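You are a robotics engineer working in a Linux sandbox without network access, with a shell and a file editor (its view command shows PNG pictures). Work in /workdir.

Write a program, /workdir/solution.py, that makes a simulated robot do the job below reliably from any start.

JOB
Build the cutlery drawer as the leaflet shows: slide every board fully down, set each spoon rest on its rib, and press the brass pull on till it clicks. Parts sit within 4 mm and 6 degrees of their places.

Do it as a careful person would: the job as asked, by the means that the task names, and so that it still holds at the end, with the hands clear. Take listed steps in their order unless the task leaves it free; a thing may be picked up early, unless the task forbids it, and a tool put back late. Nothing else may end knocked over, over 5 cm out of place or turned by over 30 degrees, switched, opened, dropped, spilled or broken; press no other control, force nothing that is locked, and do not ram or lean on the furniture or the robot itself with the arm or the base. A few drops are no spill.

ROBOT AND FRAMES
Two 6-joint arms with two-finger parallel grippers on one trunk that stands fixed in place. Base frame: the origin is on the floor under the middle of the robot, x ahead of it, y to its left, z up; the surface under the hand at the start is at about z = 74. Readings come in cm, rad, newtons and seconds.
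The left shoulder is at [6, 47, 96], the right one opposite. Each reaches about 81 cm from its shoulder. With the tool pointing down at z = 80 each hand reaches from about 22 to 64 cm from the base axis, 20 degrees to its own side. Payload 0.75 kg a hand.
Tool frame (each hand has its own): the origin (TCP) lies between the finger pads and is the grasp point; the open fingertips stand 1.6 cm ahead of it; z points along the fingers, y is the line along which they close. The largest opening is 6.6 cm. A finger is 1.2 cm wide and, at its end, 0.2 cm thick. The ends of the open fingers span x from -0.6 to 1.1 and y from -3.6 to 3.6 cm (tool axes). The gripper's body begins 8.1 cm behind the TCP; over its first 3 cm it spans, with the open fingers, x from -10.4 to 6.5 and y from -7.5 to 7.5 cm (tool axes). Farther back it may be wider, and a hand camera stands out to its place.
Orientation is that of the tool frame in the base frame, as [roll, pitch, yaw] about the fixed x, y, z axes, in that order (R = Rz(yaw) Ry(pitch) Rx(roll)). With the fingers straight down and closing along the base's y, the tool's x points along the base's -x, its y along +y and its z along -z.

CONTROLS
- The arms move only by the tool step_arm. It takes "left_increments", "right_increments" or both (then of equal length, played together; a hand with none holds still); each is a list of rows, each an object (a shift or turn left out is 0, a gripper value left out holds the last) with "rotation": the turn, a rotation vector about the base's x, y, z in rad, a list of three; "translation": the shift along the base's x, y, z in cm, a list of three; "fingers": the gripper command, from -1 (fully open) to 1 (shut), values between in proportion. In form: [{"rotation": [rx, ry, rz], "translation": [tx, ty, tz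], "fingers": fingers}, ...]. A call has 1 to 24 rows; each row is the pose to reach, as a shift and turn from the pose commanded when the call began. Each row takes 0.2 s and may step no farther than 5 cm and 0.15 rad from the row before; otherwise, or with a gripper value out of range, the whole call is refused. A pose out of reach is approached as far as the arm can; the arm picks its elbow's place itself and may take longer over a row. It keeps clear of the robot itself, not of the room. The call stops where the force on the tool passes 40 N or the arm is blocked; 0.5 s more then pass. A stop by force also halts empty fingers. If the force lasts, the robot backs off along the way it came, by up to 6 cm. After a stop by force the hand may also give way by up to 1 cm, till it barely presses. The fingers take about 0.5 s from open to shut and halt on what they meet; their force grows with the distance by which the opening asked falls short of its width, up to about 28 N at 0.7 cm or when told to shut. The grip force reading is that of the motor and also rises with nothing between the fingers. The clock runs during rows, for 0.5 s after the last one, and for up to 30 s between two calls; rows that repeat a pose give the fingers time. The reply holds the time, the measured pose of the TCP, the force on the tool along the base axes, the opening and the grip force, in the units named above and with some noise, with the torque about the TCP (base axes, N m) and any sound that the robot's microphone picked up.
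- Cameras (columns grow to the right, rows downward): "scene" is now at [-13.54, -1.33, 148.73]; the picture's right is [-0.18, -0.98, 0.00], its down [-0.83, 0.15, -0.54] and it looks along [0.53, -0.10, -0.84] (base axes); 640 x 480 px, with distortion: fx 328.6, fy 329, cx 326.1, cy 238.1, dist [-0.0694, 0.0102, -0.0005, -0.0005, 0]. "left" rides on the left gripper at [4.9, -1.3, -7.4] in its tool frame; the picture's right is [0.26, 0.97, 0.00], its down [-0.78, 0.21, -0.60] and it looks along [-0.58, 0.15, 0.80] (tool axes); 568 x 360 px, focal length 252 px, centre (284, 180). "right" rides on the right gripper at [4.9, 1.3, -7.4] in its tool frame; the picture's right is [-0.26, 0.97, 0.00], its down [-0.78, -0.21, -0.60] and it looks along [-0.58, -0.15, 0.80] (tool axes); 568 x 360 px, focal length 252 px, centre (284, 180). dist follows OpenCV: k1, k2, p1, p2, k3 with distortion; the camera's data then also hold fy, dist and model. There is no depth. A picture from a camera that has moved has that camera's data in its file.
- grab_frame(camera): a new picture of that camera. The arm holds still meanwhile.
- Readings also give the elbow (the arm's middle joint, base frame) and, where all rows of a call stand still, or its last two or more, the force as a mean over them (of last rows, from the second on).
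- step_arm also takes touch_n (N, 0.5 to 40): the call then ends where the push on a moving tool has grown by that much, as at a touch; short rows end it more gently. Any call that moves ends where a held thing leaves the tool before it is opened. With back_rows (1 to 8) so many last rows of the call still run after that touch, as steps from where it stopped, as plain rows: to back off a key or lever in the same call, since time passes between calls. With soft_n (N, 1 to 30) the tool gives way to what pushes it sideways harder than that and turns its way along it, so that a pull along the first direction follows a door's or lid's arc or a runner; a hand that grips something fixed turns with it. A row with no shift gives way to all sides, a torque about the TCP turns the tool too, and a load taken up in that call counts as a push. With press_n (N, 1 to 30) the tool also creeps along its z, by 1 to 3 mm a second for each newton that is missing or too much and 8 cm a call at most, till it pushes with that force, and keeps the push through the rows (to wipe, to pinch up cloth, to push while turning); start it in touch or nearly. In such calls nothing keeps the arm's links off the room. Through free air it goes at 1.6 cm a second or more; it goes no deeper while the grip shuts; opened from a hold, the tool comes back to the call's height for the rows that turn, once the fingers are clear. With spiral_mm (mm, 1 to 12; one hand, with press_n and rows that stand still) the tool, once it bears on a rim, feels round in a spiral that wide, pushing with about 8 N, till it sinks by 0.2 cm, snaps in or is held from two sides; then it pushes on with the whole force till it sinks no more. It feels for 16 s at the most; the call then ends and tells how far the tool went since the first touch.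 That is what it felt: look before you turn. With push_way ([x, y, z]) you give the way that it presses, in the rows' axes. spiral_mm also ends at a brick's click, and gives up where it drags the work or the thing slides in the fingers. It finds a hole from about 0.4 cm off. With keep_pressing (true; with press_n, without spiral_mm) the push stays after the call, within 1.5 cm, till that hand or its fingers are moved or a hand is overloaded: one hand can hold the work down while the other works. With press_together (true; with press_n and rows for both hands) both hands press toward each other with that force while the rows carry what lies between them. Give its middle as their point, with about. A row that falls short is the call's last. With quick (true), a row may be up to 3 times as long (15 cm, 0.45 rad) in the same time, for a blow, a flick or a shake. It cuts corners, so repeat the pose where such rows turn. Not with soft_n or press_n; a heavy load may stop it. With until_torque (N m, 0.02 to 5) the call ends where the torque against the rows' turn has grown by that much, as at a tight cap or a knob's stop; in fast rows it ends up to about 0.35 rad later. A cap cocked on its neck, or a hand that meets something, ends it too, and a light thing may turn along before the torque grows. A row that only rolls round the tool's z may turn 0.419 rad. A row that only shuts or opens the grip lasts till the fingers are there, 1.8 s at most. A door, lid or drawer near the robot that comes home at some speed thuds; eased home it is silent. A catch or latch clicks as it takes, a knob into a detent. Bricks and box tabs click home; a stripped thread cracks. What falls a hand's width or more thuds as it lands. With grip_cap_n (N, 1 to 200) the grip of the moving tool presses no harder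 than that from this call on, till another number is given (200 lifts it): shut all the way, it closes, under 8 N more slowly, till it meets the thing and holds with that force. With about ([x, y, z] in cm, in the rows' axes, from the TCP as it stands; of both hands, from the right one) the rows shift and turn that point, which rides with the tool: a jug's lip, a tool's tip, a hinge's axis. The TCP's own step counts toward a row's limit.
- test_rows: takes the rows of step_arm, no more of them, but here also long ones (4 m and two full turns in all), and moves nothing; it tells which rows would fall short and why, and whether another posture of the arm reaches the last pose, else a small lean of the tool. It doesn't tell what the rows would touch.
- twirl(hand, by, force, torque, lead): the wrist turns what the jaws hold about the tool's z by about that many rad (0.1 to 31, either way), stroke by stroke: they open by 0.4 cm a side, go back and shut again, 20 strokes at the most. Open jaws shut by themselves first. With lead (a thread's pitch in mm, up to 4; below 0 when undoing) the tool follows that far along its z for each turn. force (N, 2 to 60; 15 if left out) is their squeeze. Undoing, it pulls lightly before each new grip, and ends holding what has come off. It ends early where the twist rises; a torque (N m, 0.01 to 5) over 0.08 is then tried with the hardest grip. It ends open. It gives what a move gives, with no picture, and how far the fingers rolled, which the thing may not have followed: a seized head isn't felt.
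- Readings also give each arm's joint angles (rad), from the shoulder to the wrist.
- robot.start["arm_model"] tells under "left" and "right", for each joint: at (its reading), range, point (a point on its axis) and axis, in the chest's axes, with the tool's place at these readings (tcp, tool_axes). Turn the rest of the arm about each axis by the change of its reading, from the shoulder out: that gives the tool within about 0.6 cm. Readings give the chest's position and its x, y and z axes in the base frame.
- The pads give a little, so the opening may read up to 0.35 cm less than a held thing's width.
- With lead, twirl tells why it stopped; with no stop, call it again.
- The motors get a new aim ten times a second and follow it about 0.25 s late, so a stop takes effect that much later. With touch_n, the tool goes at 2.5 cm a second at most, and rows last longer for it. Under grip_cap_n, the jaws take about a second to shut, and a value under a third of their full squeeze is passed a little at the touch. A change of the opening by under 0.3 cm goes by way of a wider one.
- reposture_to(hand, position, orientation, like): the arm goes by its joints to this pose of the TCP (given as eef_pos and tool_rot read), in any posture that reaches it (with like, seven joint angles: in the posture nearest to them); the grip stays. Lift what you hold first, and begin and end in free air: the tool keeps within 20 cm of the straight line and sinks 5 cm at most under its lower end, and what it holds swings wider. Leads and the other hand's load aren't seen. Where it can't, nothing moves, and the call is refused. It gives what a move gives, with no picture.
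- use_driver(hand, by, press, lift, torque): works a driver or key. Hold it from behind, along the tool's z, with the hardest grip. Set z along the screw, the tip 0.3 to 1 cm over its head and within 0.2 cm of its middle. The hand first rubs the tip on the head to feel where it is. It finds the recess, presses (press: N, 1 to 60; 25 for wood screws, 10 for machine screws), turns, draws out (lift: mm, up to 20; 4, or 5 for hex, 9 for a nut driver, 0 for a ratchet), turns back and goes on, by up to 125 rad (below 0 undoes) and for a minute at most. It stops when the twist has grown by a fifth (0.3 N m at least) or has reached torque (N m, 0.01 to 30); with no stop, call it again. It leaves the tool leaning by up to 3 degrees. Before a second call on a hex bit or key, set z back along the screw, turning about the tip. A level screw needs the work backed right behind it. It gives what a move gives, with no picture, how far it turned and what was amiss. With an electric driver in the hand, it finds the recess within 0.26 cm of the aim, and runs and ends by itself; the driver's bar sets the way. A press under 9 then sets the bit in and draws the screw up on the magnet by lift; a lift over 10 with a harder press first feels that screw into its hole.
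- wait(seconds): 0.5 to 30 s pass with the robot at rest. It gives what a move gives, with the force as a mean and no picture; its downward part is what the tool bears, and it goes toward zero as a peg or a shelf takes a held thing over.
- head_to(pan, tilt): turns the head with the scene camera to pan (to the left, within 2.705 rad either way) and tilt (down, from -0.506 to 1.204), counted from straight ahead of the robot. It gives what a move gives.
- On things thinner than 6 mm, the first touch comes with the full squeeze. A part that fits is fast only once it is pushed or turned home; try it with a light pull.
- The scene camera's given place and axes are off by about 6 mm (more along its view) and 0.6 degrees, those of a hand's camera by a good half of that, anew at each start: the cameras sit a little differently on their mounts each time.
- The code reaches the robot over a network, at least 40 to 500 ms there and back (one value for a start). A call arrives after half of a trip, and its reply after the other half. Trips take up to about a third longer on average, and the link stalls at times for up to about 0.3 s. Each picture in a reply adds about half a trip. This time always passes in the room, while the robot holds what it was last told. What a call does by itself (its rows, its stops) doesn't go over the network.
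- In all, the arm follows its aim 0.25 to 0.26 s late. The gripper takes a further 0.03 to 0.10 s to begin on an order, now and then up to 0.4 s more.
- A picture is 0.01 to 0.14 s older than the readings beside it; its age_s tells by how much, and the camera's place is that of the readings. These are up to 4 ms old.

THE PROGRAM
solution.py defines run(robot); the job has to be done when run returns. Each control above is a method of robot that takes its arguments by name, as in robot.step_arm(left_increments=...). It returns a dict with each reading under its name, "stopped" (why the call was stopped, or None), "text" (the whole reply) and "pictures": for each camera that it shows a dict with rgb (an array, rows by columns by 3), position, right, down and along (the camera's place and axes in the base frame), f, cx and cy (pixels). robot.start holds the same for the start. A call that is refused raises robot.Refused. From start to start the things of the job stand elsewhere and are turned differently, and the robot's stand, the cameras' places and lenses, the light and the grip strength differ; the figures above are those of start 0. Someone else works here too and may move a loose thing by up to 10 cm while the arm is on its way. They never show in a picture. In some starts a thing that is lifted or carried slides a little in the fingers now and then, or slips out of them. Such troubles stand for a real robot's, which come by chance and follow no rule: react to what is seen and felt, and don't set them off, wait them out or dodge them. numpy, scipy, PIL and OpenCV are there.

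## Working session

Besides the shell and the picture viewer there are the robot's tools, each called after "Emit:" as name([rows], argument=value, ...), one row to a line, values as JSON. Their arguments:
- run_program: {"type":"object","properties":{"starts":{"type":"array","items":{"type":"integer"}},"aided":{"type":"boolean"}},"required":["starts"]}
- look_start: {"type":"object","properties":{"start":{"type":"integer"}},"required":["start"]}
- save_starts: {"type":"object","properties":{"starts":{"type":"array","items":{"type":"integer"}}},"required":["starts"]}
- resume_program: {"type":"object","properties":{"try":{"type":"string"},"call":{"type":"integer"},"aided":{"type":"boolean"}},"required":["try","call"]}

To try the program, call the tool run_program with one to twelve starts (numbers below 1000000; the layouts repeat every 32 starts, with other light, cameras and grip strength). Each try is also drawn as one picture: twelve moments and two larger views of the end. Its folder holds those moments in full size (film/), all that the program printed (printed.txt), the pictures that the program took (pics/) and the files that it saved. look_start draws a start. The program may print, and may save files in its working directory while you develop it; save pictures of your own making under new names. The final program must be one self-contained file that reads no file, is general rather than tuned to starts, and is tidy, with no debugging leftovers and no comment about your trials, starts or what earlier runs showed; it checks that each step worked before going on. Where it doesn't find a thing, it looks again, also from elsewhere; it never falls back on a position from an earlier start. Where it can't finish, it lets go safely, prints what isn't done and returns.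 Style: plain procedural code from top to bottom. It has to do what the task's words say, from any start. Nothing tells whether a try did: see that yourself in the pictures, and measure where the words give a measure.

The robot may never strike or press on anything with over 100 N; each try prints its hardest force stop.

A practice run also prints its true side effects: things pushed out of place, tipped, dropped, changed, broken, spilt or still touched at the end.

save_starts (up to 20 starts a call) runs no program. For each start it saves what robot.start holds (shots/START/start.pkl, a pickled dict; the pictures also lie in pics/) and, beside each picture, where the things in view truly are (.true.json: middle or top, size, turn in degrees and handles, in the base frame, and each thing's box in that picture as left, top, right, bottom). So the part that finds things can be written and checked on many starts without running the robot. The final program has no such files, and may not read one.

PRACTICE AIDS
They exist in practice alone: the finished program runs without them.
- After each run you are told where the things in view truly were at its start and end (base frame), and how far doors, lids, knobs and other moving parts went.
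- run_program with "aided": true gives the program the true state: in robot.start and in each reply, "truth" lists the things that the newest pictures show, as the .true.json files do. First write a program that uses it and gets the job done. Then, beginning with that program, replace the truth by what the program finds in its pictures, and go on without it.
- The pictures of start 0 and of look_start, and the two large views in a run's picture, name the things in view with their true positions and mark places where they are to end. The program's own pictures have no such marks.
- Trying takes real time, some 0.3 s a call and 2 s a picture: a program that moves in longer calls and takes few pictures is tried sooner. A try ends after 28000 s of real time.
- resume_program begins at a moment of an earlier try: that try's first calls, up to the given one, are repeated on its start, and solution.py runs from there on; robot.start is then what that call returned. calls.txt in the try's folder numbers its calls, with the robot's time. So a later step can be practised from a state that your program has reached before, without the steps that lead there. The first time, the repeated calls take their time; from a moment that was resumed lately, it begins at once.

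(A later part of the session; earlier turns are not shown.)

```bash
cd /workdir && ls && wc -l src/*.py && cat mk.sh
```

```text
__pycache__
an.py
cal.json
cal.pkl
cal.py
calf.py
core.py
d39.pkl
ed.py
ex.py
exp.py
geo.py
kin.py
lk.py
mk.sh
mont.py
o1.txt
o2.txt
pics
plot.py
runs
sh.sh
shots
solution.py
src
src_ctx4
start0
t1.py
t10.py
t2.py
t3.py
t4.py
t5.py
t6.py
t7.py
t8.py
t9.py
tf.py
tf2.py
tf3.py
tf4.py
tf5.py
v
vis.py
  174 src/a_geometry.py
  159 src/b_shapes.py
  148 src/c_estimate.py
  274 src/d_vision.py
  104 src/dev.py
   91 src/e_track.py
  153 src/e_yfind.py
  244 src/f_motion.py
  230 src/g_plan.py
  106 src/h_skills.py
  253 src/i_seat.py
   97 src/j_survey.py
 2033 total
#!/bin/sh
cd /workdir; cat src/[a-y]_*.py > core.py
if [ "$1" = final ]; then cp core.py solution.py; else cat core.py src/dev.py ${1:-exp.py} > solution.py; fi
```

```bash
cd /workdir && cat src/a_geometry.py src/b_shapes.py
```

```text
"""Builds the cutlery drawer with two soft arms.

One Kalman filter holds the errors of the arms and cameras and the pose of every part; it is fed by
fitting the parts' edges in the pictures. The shell is slid to where a hand reaches it well. One hand
brings a part over its place while the other watches, and the last millimetre is found by feel.
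Lengths are in cm, angles in rad unless a name or a comment says degrees.
"""
import itertools
from types import SimpleNamespace

import cv2
import numpy as np
from scipy import ndimage, sparse
from scipy.sparse.csgraph import dijkstra
from scipy.spatial.distance import cdist

W = SimpleNamespace()          # all that is known about the robot and the things
HANDS = ('left', 'right')
OTHER = {'left': 'right', 'right': 'left'}
TABLE_Z = 74.0
UP, QUARTER = np.array([0.0, 0.0, 1.0]), np.pi / 2


# ------------------------------------------------------------------ rigid motions

def rot(vector):
    return cv2.Rodrigues(np.array(vector, float))[0]


def rotvec(R):
    skew = np.array([R[2, 1] - R[1, 2], R[0, 2] - R[2, 0], R[1, 0] - R[0, 1]]) / 2
    sine, cosine = np.linalg.norm(skew), (np.trace(R) - 1) / 2
    if cosine < -0.99:
        return cv2.Rodrigues(np.array(R, float))[0].ravel()
    return skew * np.arctan2(sine, cosine) / max(sine, 1e-12)


def rot_x(a):
    return np.array([[1.0, 0, 0], [0, np.cos(a), -np.sin(a)], [0, np.sin(a), np.cos(a)]])


def rot_y(a):
    return np.array([[np.cos(a), 0, np.sin(a)], [0, 1.0, 0], [-np.sin(a), 0, np.cos(a)]])


def rot_z(a):
    return np.array([[np.cos(a), -np.sin(a), 0], [np.sin(a), np.cos(a), 0], [0, 0, 1.0]])


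def pose(R=np.eye(3), p=(0, 0, 0)):
    T = np.eye(4)
    T[:3, :3], T[:3, 3] = R, p
    return T


def shift(x=0.0, y=0.0, z=0.0):
    return pose(p=(x, y, z))


def flat(x, y, yaw, z=TABLE_Z):
    return pose(rot_z(yaw), (x, y, z))


def inv(T):
    return pose(T[:3, :3].T, -T[:3, :3].T @ T[:3, 3])


def carry(T, points):
    return np.asarray(points, float) @ T[:3, :3].T + T[:3, 3]


def nudge(step):
    return pose(rot(step[3:]), step[:3])


def offset(A, B):
    """Shift and turn that lead from pose A to pose B, in the axes of A."""
    D = inv(A) @ B
    return np.r_[D[:3, 3], rotvec(D[:3, :3])]


def between(A, B, share):
    return A @ nudge(offset(A, B) * share)


def yaw_of(T):
    return np.arctan2(T[1, 0], T[0, 0])


def wrap(angle):
    return (angle + np.pi) % (2 * np.pi) - np.pi


def adjoint(T):
    """Turns a small shift and turn in the axes of T into a twist about the base's origin."""
    R, A = T[:3, :3], np.zeros((6, 6))
    A[:3, :3] = A[3:, 3:] = R
    A[:3, 3:] = np.cross(T[:3, 3], R.T).T
    return A


def spread(cm, degrees):
    return np.r_[np.broadcast_to(cm, 3), np.radians(np.broadcast_to(degrees, 3))]


# ------------------------------------------------------------------ the arms

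MIRROR = {'left': -1, 'right': 1}
UPPER_ARM, ELBOW_KINK, FOREARM, WRIST_TO_TCP = np.hypot(30, 6), np.arctan2(6, 30), 30.0, 20.0
LONGEST = 59.9                 # shoulder to wrist, short of a straight elbow
JOINT_LOW = np.array([-2.9, -1.7, 0.1, -2.95, 0.25, -2.95])
JOINT_HIGH = np.array([2.9, 1.17, 2.95, 2.95, 2.12, 2.95])
DEAD_BAND = np.array([5, 12, 9, 1.5, 1, 5]) / 1000                 # what friction holds back
SAG = np.array([0, -21, -10, 0, 0, 0]) / 1000                       # how far the commands lie off, for the weight
PARKED = np.array([-0.1, -0.3, 1.7, 0, 1.5, 0])


def shoulder(hand):
    return np.array([6.0, -47.0 * MIRROR[hand], 96.0])


def links(hand, q):
    """Tool pose, elbow, wrist, and the axis of each joint."""
    s = MIRROR[hand]
    turret = rot_z(s * q[0])
    elbow = shoulder(hand) + turret @ rot_y(q[1] + ELBOW_KINK)[:, 2] * UPPER_ARM
    forearm = turret @ rot_y(q[1] + q[2])
    wrist = elbow + forearm[:, 2] * FOREARM
    rolled = forearm @ rot_z(s * q[3])
    R = rolled @ rot_y(q[4]) @ rot_z(s * q[5])
    axes = np.array([s * UP, turret[:, 1], turret[:, 1], s * forearm[:, 2], rolled[:, 1], s * R[:, 2]])
    return pose(R, wrist + R[:, 2] * WRIST_TO_TCP), elbow, wrist, axes


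def tool_at(hand, q):
    return links(hand, q)[0]


def joint_twists(hand, q, about=(0, 0, 0)):
    """Motion of the tool at the point given, for a small turn of each joint."""
    _, elbow, wrist, axes = links(hand, q)
    pivots = np.array([shoulder(hand)] * 2 + [elbow] + [wrist] * 3) - about
    return np.vstack([np.cross(pivots, axes).T, axes.T])


def joints_for(hand, T):
    """Joint angles for one or many tool poses, and about by how many cm each is within the arm's reach."""
    s = MIRROR[hand]
    wrist = T[..., :3, 3] - T[..., :3, 2] * WRIST_TO_TCP - shoulder(hand)
    far, out = np.linalg.norm(wrist, axis=-1), np.hypot(wrist[..., 0], wrist[..., 1])
    waist = np.arctan2(wrist[..., 1], wrist[..., 0])
    bend = np.arccos(np.clip((far ** 2 - UPPER_ARM ** 2 - FOREARM ** 2) / (2 * UPPER_ARM * FOREARM), -1, 1))
    lean = np.arctan2(out, wrist[..., 2]) - np.arctan2(FOREARM * np.sin(bend), UPPER_ARM + FOREARM * np.cos(bend))
    cw, sw, cp, sp = [f(angle)[..., None] for angle in (waist, lean + bend) for f in (np.cos, np.sin)]
    outward, sideways = cw * T[..., 0, :3] + sw * T[..., 1, :3], cw * T[..., 1, :3] - sw * T[..., 0, :3]
    across, ahead = cp * outward - sp * T[..., 2, :3], sp * outward + cp * T[..., 2, :3]
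    q = np.stack([s * waist, lean - ELBOW_KINK, bend + ELBOW_KINK, s * np.arctan2(sideways[..., 2], across[..., 2]),
                  np.arccos(np.clip(ahead[..., 2], -1, 1)), s * np.arctan2(ahead[..., 1], -ahead[..., 0])], -1)
    spare = 20 * np.minimum(q - JOINT_LOW, JOINT_HIGH - q).min(-1)
    return q, np.minimum(np.minimum(LONGEST - far, out - 12), spare)


def joints_near(hand, T, q):
    """Joint angles close to q that bring the tool to T, or as near as they can."""
    weight = np.array([1, 1, 1, 20, 20, 20.0])
    for _ in range(4):
        now = tool_at(hand, q)
        J = joint_twists(hand, q, now[:3, 3]) * weight[:, None]
        miss = np.r_[T[:3, 3] - now[:3, 3], rotvec(T[:3, :3] @ now[:3, :3].T)] * weight
        q = q + np.linalg.solve(J.T @ J + 0.5 * np.eye(6), J.T @ miss)
        q[2] = max(q[2], ELBOW_KINK + 0.12)
    return q


# ------------------------------------------------------------------ shapes
# Each part has its origin under its middle, x along its length and z up.

WOOD, RIB, STEEL, GREEN, WALNUT, BRASS, PAPER, ROBOT, TABLE = range(9)
ALBEDO = np.array([1.0, 0.55, 0.6, 0.5, 0.3, 0.8, 1.4, 0.12, 0.68])


def block(lower, upper):
    """Planes round the convex block between two quadrangles."""
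    lower, upper = np.array(lower, float), np.array(upper, float)
    middle = (lower + upper).mean(0) / 2
    faces = [lower, upper] + [np.array([lower[k - 1], lower[k], upper[k], upper[k - 1]]) for k in range(4)]
    planes = []
    for face in faces:
        normal = np.cross(face[2] - face[0], face[3] - face[1])
        normal *= np.sign(normal @ (face.mean(0) - middle)) / np.linalg.norm(normal)
        planes.append(np.r_[normal, normal @ face.mean(0)])
    return planes


def rectangle(x0, x1, y0, y1, z):
    return [(x0, y0, z), (x1, y0, z), (x1, y1, z), (x0, y1, z)]


def cuboid(x0, x1, y0, y1, z0, z1):
    return block(rectangle(x0, x1, y0, y1, z0), rectangle(x0, x1, y0, y1, z1))


def both(boxes, axis):
    """The boxes and their mirror images."""
    mirrored = [(*b[:2 * axis], -b[2 * axis + 1], -b[2 * axis], *b[2 * axis + 2:]) for b in boxes]
    return list(boxes) + mirrored


def corner_edges(full, grid):
    """All outer and inner edges of the filled cells of a grid."""
    edges, full = [], np.pad(full, 1).astype(int)
    for a in range(3):
        b, c = (a + 1) % 3, (a + 2) % 3
        f = full.transpose(a, b, c)
        code = f[:, :-1, :-1] + 2 * f[:, 1:, :-1] + 4 * f[:, :-1, 1:] + 8 * f[:, 1:, 1:]
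        code[~np.isin(code, (1, 2, 4, 8, 7, 11, 13, 14))] = 0
        for j, k in np.argwhere(code.any(0)):
            turns = np.flatnonzero(np.diff(code[:, j, k]))
            for first, last in zip(turns, turns[1:]):
                if code[first + 1, j, k]:
                    edge = np.zeros((2, 3))
                    edge[:, a], edge[:, b], edge[:, c] = grid[a][[first, last]], grid[b][j], grid[c][k]
                    edges.append(edge)
    return edges


def make_shape(pieces, materials, edges, boxes, grooves=()):
    boxes = np.array([b[:6] for b in boxes], float).reshape(-1, 3, 2)
    low, high = boxes[:, :, 0].min(0), boxes[:, :, 1].max(0)
    outline = []
    for box in boxes:
        ticks = [np.linspace(a, b, int((b - a) / 1.1) + 2) for a, b in box]
        points = np.stack(np.meshgrid(*ticks), -1).reshape(-1, 3)
        outline.append(points[((points == box[:, 0]) | (points == box[:, 1])).sum(1) >= 2])
    return SimpleNamespace(pieces=np.array(pieces, np.float32), materials=np.array(materials), boxes=boxes,
                           edges=np.array(edges, float).reshape(-1, 2, 3), low=low, high=high,
                           grooves=np.array(grooves, float).reshape(-1, 3, 2), outline=np.vstack(outline),
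                           middle=(low + high) / 2, radius=np.linalg.norm(high - low) / 2)


def solid(boxes, grooves=(), notches=()):
    """Shape made of boxes (x0, x1, y0, y1, z0, z1, material), with shadowy grooves and open notches cut out."""
    every = list(boxes) + list(grooves) + list(notches)
    grid = [np.unique(np.round([b[2 * a + k] for b in every for k in (0, 1)], 4)) for a in range(3)]
    centres = [(g[1:] + g[:-1]) / 2 for g in grid]
    cells = np.full([len(c) for c in centres], -1)
    for b in every:
        inside = [(centres[a] > b[2 * a]) & (centres[a] < b[2 * a + 1]) for a in range(3)]
        cells[np.ix_(*inside)] = b[6] if len(b) > 6 else -1
    edges, pieces, materials = corner_edges(cells >= 0, grid), [], []
    while (cells >= 0).any():
        low = np.argwhere(cells >= 0)[0]
        high, material = low + 1, cells[tuple(low)]
        for a in (2, 1, 0):
            while high[a] < cells.shape[a]:
                layer = [slice(*ends) for ends in zip(low, high)]
                layer[a] = high[a]
                if (cells[tuple(layer)] != material).any():
                    break
                high[a] += 1
        cells[tuple(slice(*ends) for ends in zip(low, high))] = -1
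        pieces.append(cuboid(*[grid[a][end[a]] for a in range(3) for end in (low, high)]))
        materials.append(material)
    return make_shape(pieces, materials, edges, boxes, grooves)


def spoon_rest():
    top = [(-2.3, 2.42), (-1.82, 2.6), (-1.2, 2.1), (-0.45, 1.82), (0.45, 1.82), (1.2, 2.1), (1.82, 2.6), (2.3, 2.42)]
    pieces = [cuboid(*b) for b in both([(-2.3, 2.3, 0.37, 1.2, 0, 0.65)], 1)]
    edges = [[(x, -1.2, z), (x, 1.2, z)] for x, z in top if abs(x) > 1.5]
    for (xa, za), (xb, zb) in zip(top, top[1:]):
        roof = [(xa, -1.2, za), (xb, -1.2, zb), (xb, 1.2, zb), (xa, 1.2, za)]
        pieces.append(block(rectangle(xa, xb, -1.2, 1.2, 0.65), roof))
        edges += [roof[:2], roof[2:]]
    for s in (-1, 1):
        edges.append([(-2.3, 1.2 * s, 0), (2.3, 1.2 * s, 0)])
        for x in (-2.3, 2.3):
            face = [(x, 1.2 * s, 2.42), (x, 1.2 * s, 0), (x, 0.37 * s, 0), (x, 0.37 * s, 0.65)]
            edges += list(zip(face, face[1:]))
    return make_shape(pieces, [WALNUT] * len(pieces), edges, [(-2.3, 2.3, -1.2, 1.2, 0, 2.6)])


def gripper(hand, opening):
    """The hand as it hides things from a camera, with the finger edges that its own camera sees."""
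    pieces, edges = [], []
    for s in (-1, 1):
        tip, root = [rectangle(x0, x1, s * (opening / 2 + inner), s * (opening / 2 + outer), z)
                     for x0, x1, inner, outer, z in FINGER]
        pieces.append(block(root, tip))
        pieces.append(cuboid(-2.7, 3.0, s * (opening / 2 + 0.6), s * (opening / 2 + 2.6), -8.2, -4.2))
        tip, root = np.array(tip), np.array(root)
        edges += [[tip[k], tip[k] + 0.55 * (root[k] - tip[k])] for k in (0, 2)] + [tip[:2]]
    pieces += [cuboid(-2.6, 2.8, -7.5, 7.5, -10.9, -8.1), cuboid(-3.2, 3.2, -3.2, 3.2, -23, -10.9),
               cuboid(-11, -3, -2.4, 2.4, -15, -10.3)]
    y = 1.5 * MIRROR[hand]
    pieces.append(cuboid(4.7, 7.0, y - 1.1, y + 1.1, -9.2, -6.8))
    return make_shape(pieces, [ROBOT] * len(pieces), edges, [(-11, 7, -7.5, 7.5, -23, 1.6)])


FINGER = ((-0.31, 0.69, 0.0, 0.18, 1.62), (-2.74, 2.13, 0.67, 3.19, -5.4))       # tip and root: x, x, inner y, outer y, z
FLOOR_Z = 0.9
END_X, CROSS_X, LONG_X, RIB_X = (-15.94, 15.34), (3.93, 9.45), -0.29, -9.35
LONG_Y, RIB_Y = (-5.46, 0.0, 5.46), (-8.25, -2.74, 2.74, 8.25)
SHAPES = {
    'shell': solid([(-17.4, 16.8, -10.68, 10.68, 0, FLOOR_Z, WOOD)]
                   + both([(-17.4, 16.8, 10.68, 11.9, 0, 7, WOOD), (16.8, 17.28, 11.16, 11.44, 2.3, 5.3, STEEL),
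                           (17.28, 17.4, 10.63, 11.93, 2.3, 5.3, STEEL)], 1)
                   + [(RIB_X - 0.3, RIB_X + 0.3, y - 1.6, y + 1.6, FLOOR_Z, 1.5, RIB) for y in RIB_Y],
                   both([(x - w, x + w, 10.68, 11.19, FLOOR_Z, 7)
                         for x, w in zip(END_X + CROSS_X, (0.49, 0.49, 0.34, 0.34))], 1)),
    'end board': solid([(-11, 11, -0.455, 0.455, 0, 6.1, WOOD)],
                       [(x - 0.34, x + 0.34, -0.455, -0.05, 0, 6.1) for x in LONG_Y]),
    'long divider': solid([(-15.45, 15.45, -0.31, 0.31, 0, 4.8, WOOD)],
                          [(x - LONG_X - 0.335, x - LONG_X + 0.335, -0.31, 0.31, 2.42, 4.8) for x in CROSS_X]),
    'cross divider': solid([(-11, 11, -0.31, 0.31, 0, 4.8, WOOD)],
                           [(x - 0.335, x + 0.335, -0.31, 0.31, 0, 2.42) for x in LONG_Y]),
    'spoon rest': spoon_rest(),
    'front': solid([(-13.4, 13.4, -0.75, 0.75, 0, 8.4, GREEN)]
                   + both([(9.8, 13.0, 0.75, 0.82, 2.2, 5.17, STEEL), (10.28, 12.22, 0.75, 1.35, 1.9, 5.17, STEEL)], 0),
                   both([(10.97, 11.53, 0.82, 1.35, 1.9, 5.0)], 0), [(-2.57, 2.57, -0.75, 0.75, 8.1, 8.4)]),
    'pull': solid([(-2.5, 2.5, -3.0, 1.0, 1.38, 1.6, BRASS), (-2.5, 2.5, -3.0, -2.78, 0.85, 1.38, BRASS)]
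                  + both([(-2.5, 2.5, 0.77, 1.0, 0, 1.38, BRASS)], 1)),
    'left rack': solid([(-7.7, 7.7, -9.55, 10.45, 0, 0.6, WALNUT)] + both([(6.3, 7.7, -9.55, 10.45, 0.6, 2, WALNUT)], 0)),
    'right rack': solid([(-6.7, 6.7, -6.75, 6.05, 0, 0.6, WALNUT)] + both([(5.3, 6.7, -6.75, 6.05, 0.6, 2, WALNUT)], 0)),
    'stand': solid([(-3.2, 3.2, -2.15, 2.15, 0, 0.4, WALNUT), (-3.0, 3.0, -0.5, 0.85, 0.4, 2.3, WALNUT)]),
    'leaflet': solid([(-21, 21, -0.2, 0.2, 0, 29.7, PAPER)]),
}
RACK_SLOTS = {'left rack': [('end board', 8.0), ('end board', 4.0), ('long divider', 0.0), ('long divider', -3.8),
                            ('long divider', -7.6)],
              'right rack': [('cross divider', 4.2), ('cross divider', 0.4)]}
LEAFLET_LEAN = pose(rot_x(np.radians(-26.5)))
```

```bash
cd /workdir && cat src/c_estimate.py src/d_vision.py
```

```text
# ------------------------------------------------------------------ the estimate
# A frame has a pose T in its parent (None: the base) and six entries in the filter for that pose's error.

def add_frame(parent, T, sigma, kind=None):
    size = len(W.cov)
    W.cov = np.pad(W.cov, (0, 6))
    W.cov[size:, size:] = np.diag(np.square(sigma))
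    frame = SimpleNamespace(at=slice(size, size + 6), parent=parent, T=T, arm=None, kind=kind, shape=SHAPES.get(kind))
    W.frames.append(frame)
    return frame


def place(frame):
    if frame is None:
        return np.eye(4)
    if frame.arm:
        return tool_at(frame.arm, true_joints(frame.arm))
    return place(frame.parent) @ frame.T


def place_in(frame, reference):
    return inv(place(reference)) @ place(frame)


def true_joints(hand):
    return W.q[hand] + W.arm[hand].T


def twist(frame):
    """How the frame moves with each entry of the filter."""
    if frame is None:
        return np.zeros((6, len(W.cov)))
    motion = twist(frame.parent)
    motion[:, frame.at] += joint_twists(frame.arm, true_joints(frame.arm)) if frame.arm else adjoint(place(frame))
    return motion


def twist_in(frame, reference):
    return np.linalg.solve(adjoint(place(frame)), twist(frame) - twist(reference))


def doubt(frame, reference):
    """Standard deviations of the frame's pose as seen from the reference, in its own axes."""
    J = twist_in(frame, reference)
    return np.sqrt(np.diag(J @ W.cov @ J.T))


def correct(step):
    for frame in W.frames:
        frame.T = frame.T + step[frame.at] if frame.arm else frame.T @ nudge(step[frame.at])


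def snapshot():
    return W.cov.copy(), [(frame, frame.parent, frame.T) for frame in W.frames]


def restore(state):
    W.cov, W.frames = state[0].copy(), [frame for frame, _, _ in state[1]]
    for frame, parent, T in state[1]:
        frame.parent, frame.T = parent, T


def loosen(frame, sigma, about=np.eye(4), upright=False):
    """Allows that the frame has moved by sigma: about a place in it, or (upright) along the base's axes."""
    motion = adjoint(pose(place(frame)[:3, :3].T) if upright else about)
    W.cov[frame.at, frame.at] += motion @ np.diag(np.square(sigma)) @ motion.T


def fade(frame, home, kept, sigma):
    """Keeps only a part of what is known of how the frame strays from its home, which it does by sigma."""
    frame.T = home @ nudge(offset(home, frame.T) * kept)
    W.cov[frame.at] *= kept
    W.cov[:, frame.at] *= kept
    loosen(frame, sigma * np.sqrt(1.002 - kept ** 2))


def put(frame, parent, T, sigma, upright=False):
    """Forgets what was known of the frame's pose."""
    frame.parent, frame.T = parent, T
    W.cov[frame.at], W.cov[:, frame.at] = 0, 0
    loosen(frame, np.asarray(sigma) + 1e-5, upright=upright)


def attach(frame, parent):
    change = np.eye(len(W.cov))
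    change[frame.at] = twist_in(frame, parent)
    W.cov = change @ W.cov @ change.T
    frame.T, frame.parent = place_in(frame, parent), parent
    loosen(frame, np.full(6, 1e-4))


def constrain(frame, reference, T, sigma, upright=False):
    """Takes in that the frame lies at T in the reference, within sigma along its own or (upright) the base's axes."""
    axes = np.kron(np.eye(2), place(frame)[:3, :3] if upright else np.eye(3))
    J = axes @ twist_in(frame, reference)
    gain = np.linalg.solve(J @ W.cov @ J.T + np.diag(np.square(sigma)), J @ W.cov).T
    W.cov = W.cov - gain @ J @ W.cov
    correct(gain @ axes @ offset(place_in(frame, reference), T))


def read(reply):
    """Takes in the readings of a reply. What the joints' offsets don't explain of a hand's pose fades as it moves."""
    W.reply = reply
    W.clicks += 'click' in reply['text']
    for hand in HANDS:
        roll, pitch, yaw = reply[hand + '_tool_rot']
        T = pose(rot_z(yaw) @ rot_y(pitch) @ rot_x(roll), reply[hand + '_eef_pos'])
        q = joints_near(hand, T, np.delete(reply[hand + '_joint angles'], 2))
        moved = np.linalg.norm(q - W.q.get(hand, q))
        fade(W.hand[hand], np.eye(4), np.exp(-moved / 0.5 - min(moved, 0.02)), SLACK)
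        W.q[hand], W.opening[hand] = q, max(reply[hand + '_gripper_width'], 0.0)


def camera_pose(picture):
    left, _, right = np.linalg.svd(np.array([picture['right'], picture['down'], picture['along']], float).T)
    return pose(left @ right, picture['position'])


def begin(robot):
    start = robot.start
    vars(W).clear()
    vars(W).update(robot=robot, cov=np.zeros((0, 0)), frames=[], things=[], missing=[], q={}, opening={}, arm={}, hand={},
                   camera={}, lens={}, held={}, width={}, clicks=0, aim={}, friction={}, friction_cov={},
                   random=np.random.default_rng(0))
    for hand in HANDS:
        W.arm[hand] = add_frame(None, np.zeros(6), JOINT_OFFSETS)
        W.arm[hand].arm = hand
        W.hand[hand] = add_frame(W.arm[hand], np.eye(4), SLACK)
        W.held[hand], W.friction[hand] = None, np.stack([np.zeros(6), DEAD_BAND], 1)
        W.friction_cov[hand] = np.array([np.diag([0.01, 0.35 * band]) ** 2 for band in DEAD_BAND])
    read(start)
    for hand in HANDS:
        W.aim[hand] = tool_at(hand, W.q[hand])
        mount = inv(W.aim[hand]) @ camera_pose(start['pictures'][hand])
        W.camera[hand] = add_frame(W.hand[hand], mount, spread(0.25, 0.3))
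    W.camera['scene'] = add_frame(None, camera_pose(start['pictures']['scene']), SCENE_MOUNT)
    for name, picture in start['pictures'].items():
        K = np.array([[picture['f'], 0, picture['cx'] - 0.5], [0, picture.get('fy', picture['f']), picture['cy'] - 0.5],
                      [0, 0, 1.0]])
        W.lens[name] = SimpleNamespace(K=K, size=picture['rgb'].shape[1::-1], dist=picture.get('dist'))


JOINT_OFFSETS = np.array([24, 22, 28, 50, 45, 45]) / 1000
SLACK, SCENE_MOUNT = spread(0.14, 0.4), spread((0.6, 0.6, 1.0), 0.6)




# ------------------------------------------------------------------ seeing

PLATE = solid([(-40, 18.0, -65, 65, 0, 83.5, ROBOT)])          # what the arms stand on
LIMB = solid([(-3.4, 3.4, -3.4, 3.4, -3, 33, ROBOT)])


def along(start, end):
    z = (end - start) / np.linalg.norm(end - start)
    x = np.cross(z, UP + 1e-3)
    x /= np.linalg.norm(x)
    return pose(np.array([x, np.cross(z, x), z]).T, start)


def arm_bodies(hand, q, opening):
    T, elbow, wrist, _ = links(hand, q)
    key = hand, round(opening, 2)
    if key not in GRIPPERS:
        GRIPPERS[key] = gripper(*key)
    return [(W.hand[hand], GRIPPERS[key], T @ W.hand[hand].T), (None, LIMB, along(elbow, wrist)),
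            (None, LIMB, along(shoulder(hand), elbow))]


GRIPPERS = {}


def bodies():
    """Frame, shape and pose of all that a camera may see."""
    every = [(thing, thing.shape, place(thing)) for thing in W.things] + [(None, PLATE, np.eye(4))]
    for hand in HANDS:
        every += arm_bodies(hand, true_joints(hand), W.opening[hand])
    return every


def hit_pieces(pieces, origin, rays):
    """Where and through which plane each ray enters each convex piece."""
    ahead = pieces[:, :, 3] - pieces[:, :, :3] @ origin.astype(np.float32)
    near = np.full((len(rays), len(pieces)), -1e9, np.float32)
    far, side = -near, np.zeros(near.shape, np.int8)
    for k in range(6):
        slope = rays @ pieces[:, k, :3].T
        slope[np.abs(slope) < 1e-9] = 1e-9
        t = ahead[:, k] / slope
        later = (slope < 0) & (t > near)
        near, side[later] = np.where(later, t, near), k
        far = np.where(slope < 0, far, np.minimum(far, t))
    return np.where((near < far) & (near > 1.0), near, np.inf), side


def cast(scene, origin, rays):
    """For each ray the distance, material and likely brightness of what it meets, and which body that is."""
    distance = np.where(rays[:, 2] < -1e-3, (TABLE_Z - origin[2]) / np.minimum(rays[:, 2], -1e-3), 1e4) + 3
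    material, light, who = np.full(len(rays), TABLE), np.full(len(rays), ALBEDO[TABLE]), np.full(len(rays), -1)
    for n, (_, shape, T) in enumerate(scene):
        o, d = (origin - T[:3, 3]) @ T[:3, :3], (rays @ T[:3, :3] + 1e-9).astype(np.float32)
        ta, tb = (shape.low - o) / d, (shape.high - o) / d
        near, far = np.minimum(ta, tb).max(1), np.maximum(ta, tb).min(1)
        i = np.flatnonzero((near < far) & (far > 0) & (near < distance))
        if not len(i):
            continue
        t, side = hit_pieces(shape.pieces, o, d[i])
        row, piece = np.arange(len(i)), t.argmin(1)
        nearer = t[row, piece] < distance[i]
        i, row, piece = i[nearer], row[nearer], piece[nearer]
        normal, stuff = shape.pieces[piece, side[row, piece], :3], shape.materials[piece]
        stuff = np.where((stuff == GREEN) & (np.abs(normal[:, 1]) < 0.5), WOOD, stuff)
        outside = (o + d[i] * t[row, piece, None] + 0.02 * normal)[:, None]
        deep = ((outside > shape.grooves[:, :, 0]) & (outside < shape.grooves[:, :, 1])).all(2).any(1)
        distance[i], material[i], who[i] = t[row, piece], stuff, n
        light[i] = ALBEDO[stuff] * np.where(deep, 0.4, 0.7 + 0.3 * np.clip(normal @ T[2, :3], 0, 1))
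    return distance, material, light, who


def soft(x):
    return np.clip(0.5 + x, 0, 1)


def tints(image):
    """For each pixel and material, how much its colour speaks for that; colours count against the table's."""
    log = np.log(image + 4)
    red, yellow, light = log[..., 0] - log[..., 1], log[..., 1] - log[..., 2], log.mean(2)
    woody, glare = (np.hypot(red - 0.2, yellow - 0.33) < 0.13) & (light > 4.1), soft((light - 5.35) / 0.15)
    woody |= woody.mean() < 0.02
    red, yellow, light = [x - np.median(x[woody]) for x in (red, yellow, light)]
    like = np.full(image.shape[:2] + (len(ALBEDO),), 0.5, np.float32)
    like[..., BRASS] = np.maximum(soft((yellow - 0.22) / 0.2), glare)
    like[..., GREEN] = soft((-0.19 - red) / 0.14) * soft((yellow - red - 0.07) / 0.14)
    like[..., PAPER] = soft((-0.14 - yellow) / 0.1) * soft((light - 0.1) / 0.3)
    like[..., TABLE] = soft((0.16 - np.hypot(red, yellow)) / 0.12) * soft((light + 0.55) / 0.4)
    like[..., WALNUT] = soft((red + 0.04) / 0.1) * soft((-0.42 - light) / 0.4)
    like[..., WOOD] = np.maximum(like[..., TABLE], glare)
    return like


def make_view(name, rgb):
    lens = W.lens[name]
    if lens.dist is not None:
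        maps = cv2.initUndistortRectifyMap(lens.K, np.array(lens.dist, float), None, lens.K, lens.size, cv2.CV_32FC1)
        rgb = cv2.remap(rgb, *maps, cv2.INTER_CUBIC)
    image = cv2.GaussianBlur(rgb.astype(np.float32), (0, 0), 0.6)
    return SimpleNamespace(name=name, K=lens.K, size=lens.size, T=place(W.camera[name]), image=image, like=tints(image))


def take_view(name):
    return make_view(name, W.robot.grab_frame(camera=name)['pictures'][name]['rgb'])


def project(view, points):
    c = (points - view.T[:3, 3]) @ view.T[:3, :3]
    return c[..., :2] / np.maximum(c[..., 2:], 0.1) * view.K[[0, 1], [0, 1]] + view.K[:2, 2], c


def pixel_rays(view, uv):
    d = np.c_[(uv - view.K[:2, 2]) / view.K[[0, 1], [0, 1]], np.ones(len(uv))] @ view.T[:3, :3].T
    return d / np.linalg.norm(d, axis=1, keepdims=True)


def edge_samples(view, scene, wanted, gap):
    """Visible points on the edges of the wanted frames' bodies, with the contrast expected across them."""
    chosen = [n for n, body in enumerate(scene) if body[0] in wanted]
    edges = np.concatenate([carry(scene[n][2], scene[n][1].edges) for n in chosen])
    owner = np.concatenate([[n] * len(scene[n][1].edges) for n in chosen])
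    (width, height), K, eye = view.size, view.K, view.T[:3, 3]
    c = project(view, edges)[1]
    first, last = np.zeros(len(edges)), np.ones(len(edges))
    for border in ([K[0, 0], 0, K[0, 2] - 3], [-K[0, 0], 0, width - 4 - K[0, 2]],
                   [0, K[1, 1], K[1, 2] - 3], [0, -K[1, 1], height - 4 - K[1, 2]]):
        a, b = c[:, 0] @ border, c[:, 1] @ border
        t = a / np.where(np.abs(a - b) < 1e-9, 1e-9, a - b)
        first = np.where(a < 0, np.maximum(first, np.where(b < 0, 2, t)), first)
        last = np.where((b < 0) & (a >= 0), np.minimum(last, t), last)
    k = np.flatnonzero(last > first)
    ends = edges[k, :1] + np.c_[first[k], last[k]][:, :, None] * (edges[k, 1:] - edges[k, :1])
    uv, c = project(view, ends)
    span = uv[:, 1] - uv[:, 0]
    length = np.linalg.norm(span, axis=1)
    count = np.where(length > 3, np.maximum(1, (length - 2) // gap), 0).astype(int)
    e = np.repeat(np.arange(len(k)), count)
    s = (np.arange(len(e)) - np.repeat(np.cumsum(count) - count, count) + 0.5) / count[e]
    in_space = s / c[e, 1, 2] / (s / c[e, 1, 2] + (1 - s) / c[e, 0, 2])
    points, uv = ends[e, 0] + in_space[:, None] * (ends[e, 1] - ends[e, 0]), uv[e, 0] + s[:, None] * span[e]
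    far = np.linalg.norm(points - eye, axis=1)
    i = np.flatnonzero(cast(scene, eye, pixel_rays(view, uv))[0] > far - 0.03)
    e, tangent = e[i], span[e[i]] / length[e[i], None]
    normal, body = tangent[:, ::-1] * [-1, 1], owner[k[e]]
    beside = cast(scene, eye, pixel_rays(view, np.vstack([uv[i] - 1.5 * normal, uv[i] + 1.5 * normal])))
    distance, material, light, who = [x.reshape(2, -1) for x in beside]
    sign = np.where((material == STEEL).any(0), 0, np.log(light[1] / light[0]))
    sign = np.where(np.isin(material, (BRASS, GREEN)).any(0) & (sign != 0), np.where(material[0] == material[1], 0.1, 1), sign)
    keep = ((distance > far[i] - 0.6) | (who == body)).all(0) & ~((material == ROBOT) & (who != body)).any(0)
    samples = dict(points=points[i], uv=uv[i], normal=normal, tangent=tangent, body=body, edge=k[e], sign=sign,
                   half=np.minimum(gap, length[e] / count[e] - 1) / 2, material=material.T, far=far[i])
    return SimpleNamespace(**{name: values[keep] for name, values in samples.items()})


def edge_profiles(view, S, reach):
    """Strength of the edges met at each pixel step along each sample's normal, and their place between pixels."""
    line = S.uv[:, None] + np.arange(-reach - 2, reach + 3)[:, None] * S.normal[:, None]
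    colour = 0
    for k in (-0.75, -0.25, 0.25, 0.75):
        at = (line + (k * S.half[:, None] * S.tangent)[:, None]).astype(np.float32)
        colour = colour + cv2.remap(view.image, at[..., 0], at[..., 1], cv2.INTER_LINEAR, None, cv2.BORDER_REPLICATE) / 4
    slope, grey = (colour[:, 2:] - colour[:, :-2]) / 2, colour.mean(2)
    size = np.sqrt((slope ** 2).mean(2))
    before, middle, after = size[:, :-2], size[:, 1:-1], size[:, 2:]
    peak = (middle >= after) & (middle > before)
    fraction = np.where(peak, (after - before) / (2 * np.maximum(2 * middle - after - before, 1e-6)), 0)
    contrast = 3 * middle / ((grey[:, 4:] + grey[:, :-4]) / 2 + 15)
    agrees = np.sign(slope[:, 1:-1].mean(2)) * S.sign[:, None]
    worth = np.where(np.abs(S.sign)[:, None] < 0.15, 0.6, np.where(agrees > 0, 1, np.where(agrees > -0.3, 0.4, 0.05)))
    for material in (BRASS, GREEN):
        i = np.flatnonzero((S.material == material).any(1))
        if len(i):
            like = cv2.remap(view.like[..., material], *line[i].astype(np.float32).transpose(2, 0, 1), cv2.INTER_LINEAR)
            like, inside = np.stack([like[:, :-4], like[:, 4:]]), (S.material[i] == material).T[..., None]
            worth[i] = 0.2 + 0.8 * np.clip(2 * np.where(inside, like, 1).min(0) - 1.4 * np.where(inside, 0, like).max(0), 0, 1)
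    return np.where(peak, worth * contrast ** 2 / (contrast ** 2 + 0.005), 0), fraction


def attraction(strength, fraction, width):
    """For each half-pixel place on each normal: the score there, and the place of the edge that draws it."""
    steps = strength.shape[1]
    best = np.argsort(-strength, 1)[:, :max(3, steps // 4)]
    heights = np.take_along_axis(strength, best, 1).astype(np.float32)
    peaks = (best + np.take_along_axis(fraction, best, 1)).astype(np.float32)
    x = np.arange(2 * steps - 1, dtype=np.float32) / 2
    score = np.zeros((len(best), len(x)), np.float32)
    aim = np.zeros_like(score)
    for height, peak in zip(heights.T[:, :, None], peaks.T[:, :, None]):
        value = height / (1 + ((x - peak) / width) ** 2) ** 2
        aim, score = np.where(value > score, peak, aim), np.maximum(value, score)
    return score, aim - steps // 2


def sample_twists(view, S):
    """How far each sample moves along its normal (pixels) for a twist of its body."""
    c, n = project(view, S.points)[1], S.normal * view.K[[0, 1], [0, 1]]
    g = np.c_[n / c[:, 2:], -(n * c[:, :2]).sum(1) / c[:, 2] ** 2] @ view.T[:3, :3].T
    return np.c_[g, np.cross(S.points, g)]


def sample_jacobian(view, scene, S):
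    G, J, camera = sample_twists(view, S), np.zeros((len(S.uv), len(W.cov))), twist(W.camera[view.name])
    for n in np.unique(S.body):
        J[S.body == n] = G[S.body == n] @ (twist(scene[n][0]) - camera)
    return J


def sample_weights(view, S, scores):
    """The samples of one edge share most of their error."""
    together = np.bincount(S.edge, scores)[S.edge]
    return scores / (0.12 + together * (0.06 + (0.015 * view.K[0, 0] / S.far) ** 2))


def align(J, now, profiles, widths, tries):
    """Best of several robust fits; the unknowns are in standard deviations and now is how far they have moved."""
    size, reach, rows = J.shape[1], profiles[0].shape[1] // 2, np.arange(len(J))
    outer = (J[:, :, None] * J[:, None]).reshape(len(J), -1)
    X = W.random.normal(size=(tries, size)) * W.random.uniform(0.3, 1.4, (tries, 1)) - now
    X[0] = 0
    for width in widths:
        (score, aim), trust = attraction(*profiles, width), 1 / (1 + width ** 2)
        for _ in range(3):
            moved = X.astype(np.float32) @ J.T
            at = np.clip(np.round(2 * (moved + reach)).astype(int), 0, 4 * reach)
            weight = score[rows, at] * (np.abs(moved) <= reach)
            curvature = trust * (weight @ outer).reshape(-1, size, size) + np.eye(size)
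            pull = trust * (weight * (aim[rows, at] - moved)) @ J - now - X
            X = X + np.linalg.solve(curvature, pull[..., None])[..., 0]
        order = np.argsort(((X + now) ** 2).sum(1) - weight.sum(1))[:max(1, len(X) * 2 // 3)]
        X = X[order]
    return X[0]


def fit(view, wanted):
    """Corrects the estimate till the edges of the wanted frames lie on those in the picture.

    Returns for each of them the share of its edges that was found (None if too little of it is in view),
    and a mean of these."""
    root = np.linalg.cholesky((W.cov + W.cov.T) / 2 + 1e-11 * np.eye(len(W.cov)))
    moved, reach = np.zeros(len(root)), None
    for stage in ('coarse', 'medium', 'fine', 'last'):
        view.T, scene = place(W.camera[view.name]), bodies()
        S = edge_samples(view, scene, wanted, 4.0 if stage in ('fine', 'last') or len(wanted) < 2 else 7.0)
        if len(S.uv) < 6:
            return [None] * len(wanted), 0
        J = sample_jacobian(view, scene, S) @ root
        if stage == 'last':
            break
        values, vectors = np.linalg.eigh(J.T @ J)
        basis = vectors[:, -int(np.clip((values > 0.05).sum(), 1, 18)):]
        if reach is None:
            reach = int(np.clip(3 * np.percentile(np.linalg.norm(J, axis=1), 90) + 2, 3, 60))
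            tries = 1 if reach < 5 else 40 if reach < 12 else 150 if reach < 35 else 300
        else:
            reach, tries = min(reach, 8 if stage == 'medium' else 4), 1
        widths = [w for w in (17, 12, 8, 5, 3, 2, 1.3) if w <= max(reach / 2.5, 2)]
        step = align((J @ basis).astype(np.float32), basis.T @ moved, edge_profiles(view, S, reach), widths, tries)
        step = basis @ (step + basis.T @ moved) - moved
        correct(root @ step)
        moved += step
    profiles = edge_profiles(view, S, 3)
    score, aim = (table[:, 6] for table in attraction(*profiles, 1.3))
    weights = sample_weights(view, S, score * score.clip(0, 0.4) / 0.4)
    narrowed = np.linalg.inv(J.T @ (J * weights[:, None]) + np.eye(len(root)))
    step = narrowed @ (J.T @ (weights * aim) - moved)
    correct(root @ step)
    W.cov, view.T, view.surprise = root @ narrowed @ root.T, place(W.camera[view.name]), np.linalg.norm(moved + step)
    score = attraction(*profiles, 1.3 if view.name == 'scene' else 2.2)[0][:, 6]
    expected = np.where(np.abs(S.sign) > 0.25, 1.0, np.where(S.sign == 0, 0.4, 0.3))
    owned = np.array([np.isin(S.body, [n for n, body in enumerate(scene) if body[0] is frame]) for frame in wanted])
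    found, due = owned @ score, owned @ expected + 1e-6
    return [a / b if b > 4 else None for a, b in zip(found, due)], np.average(found / due, weights=np.sqrt(due))
```

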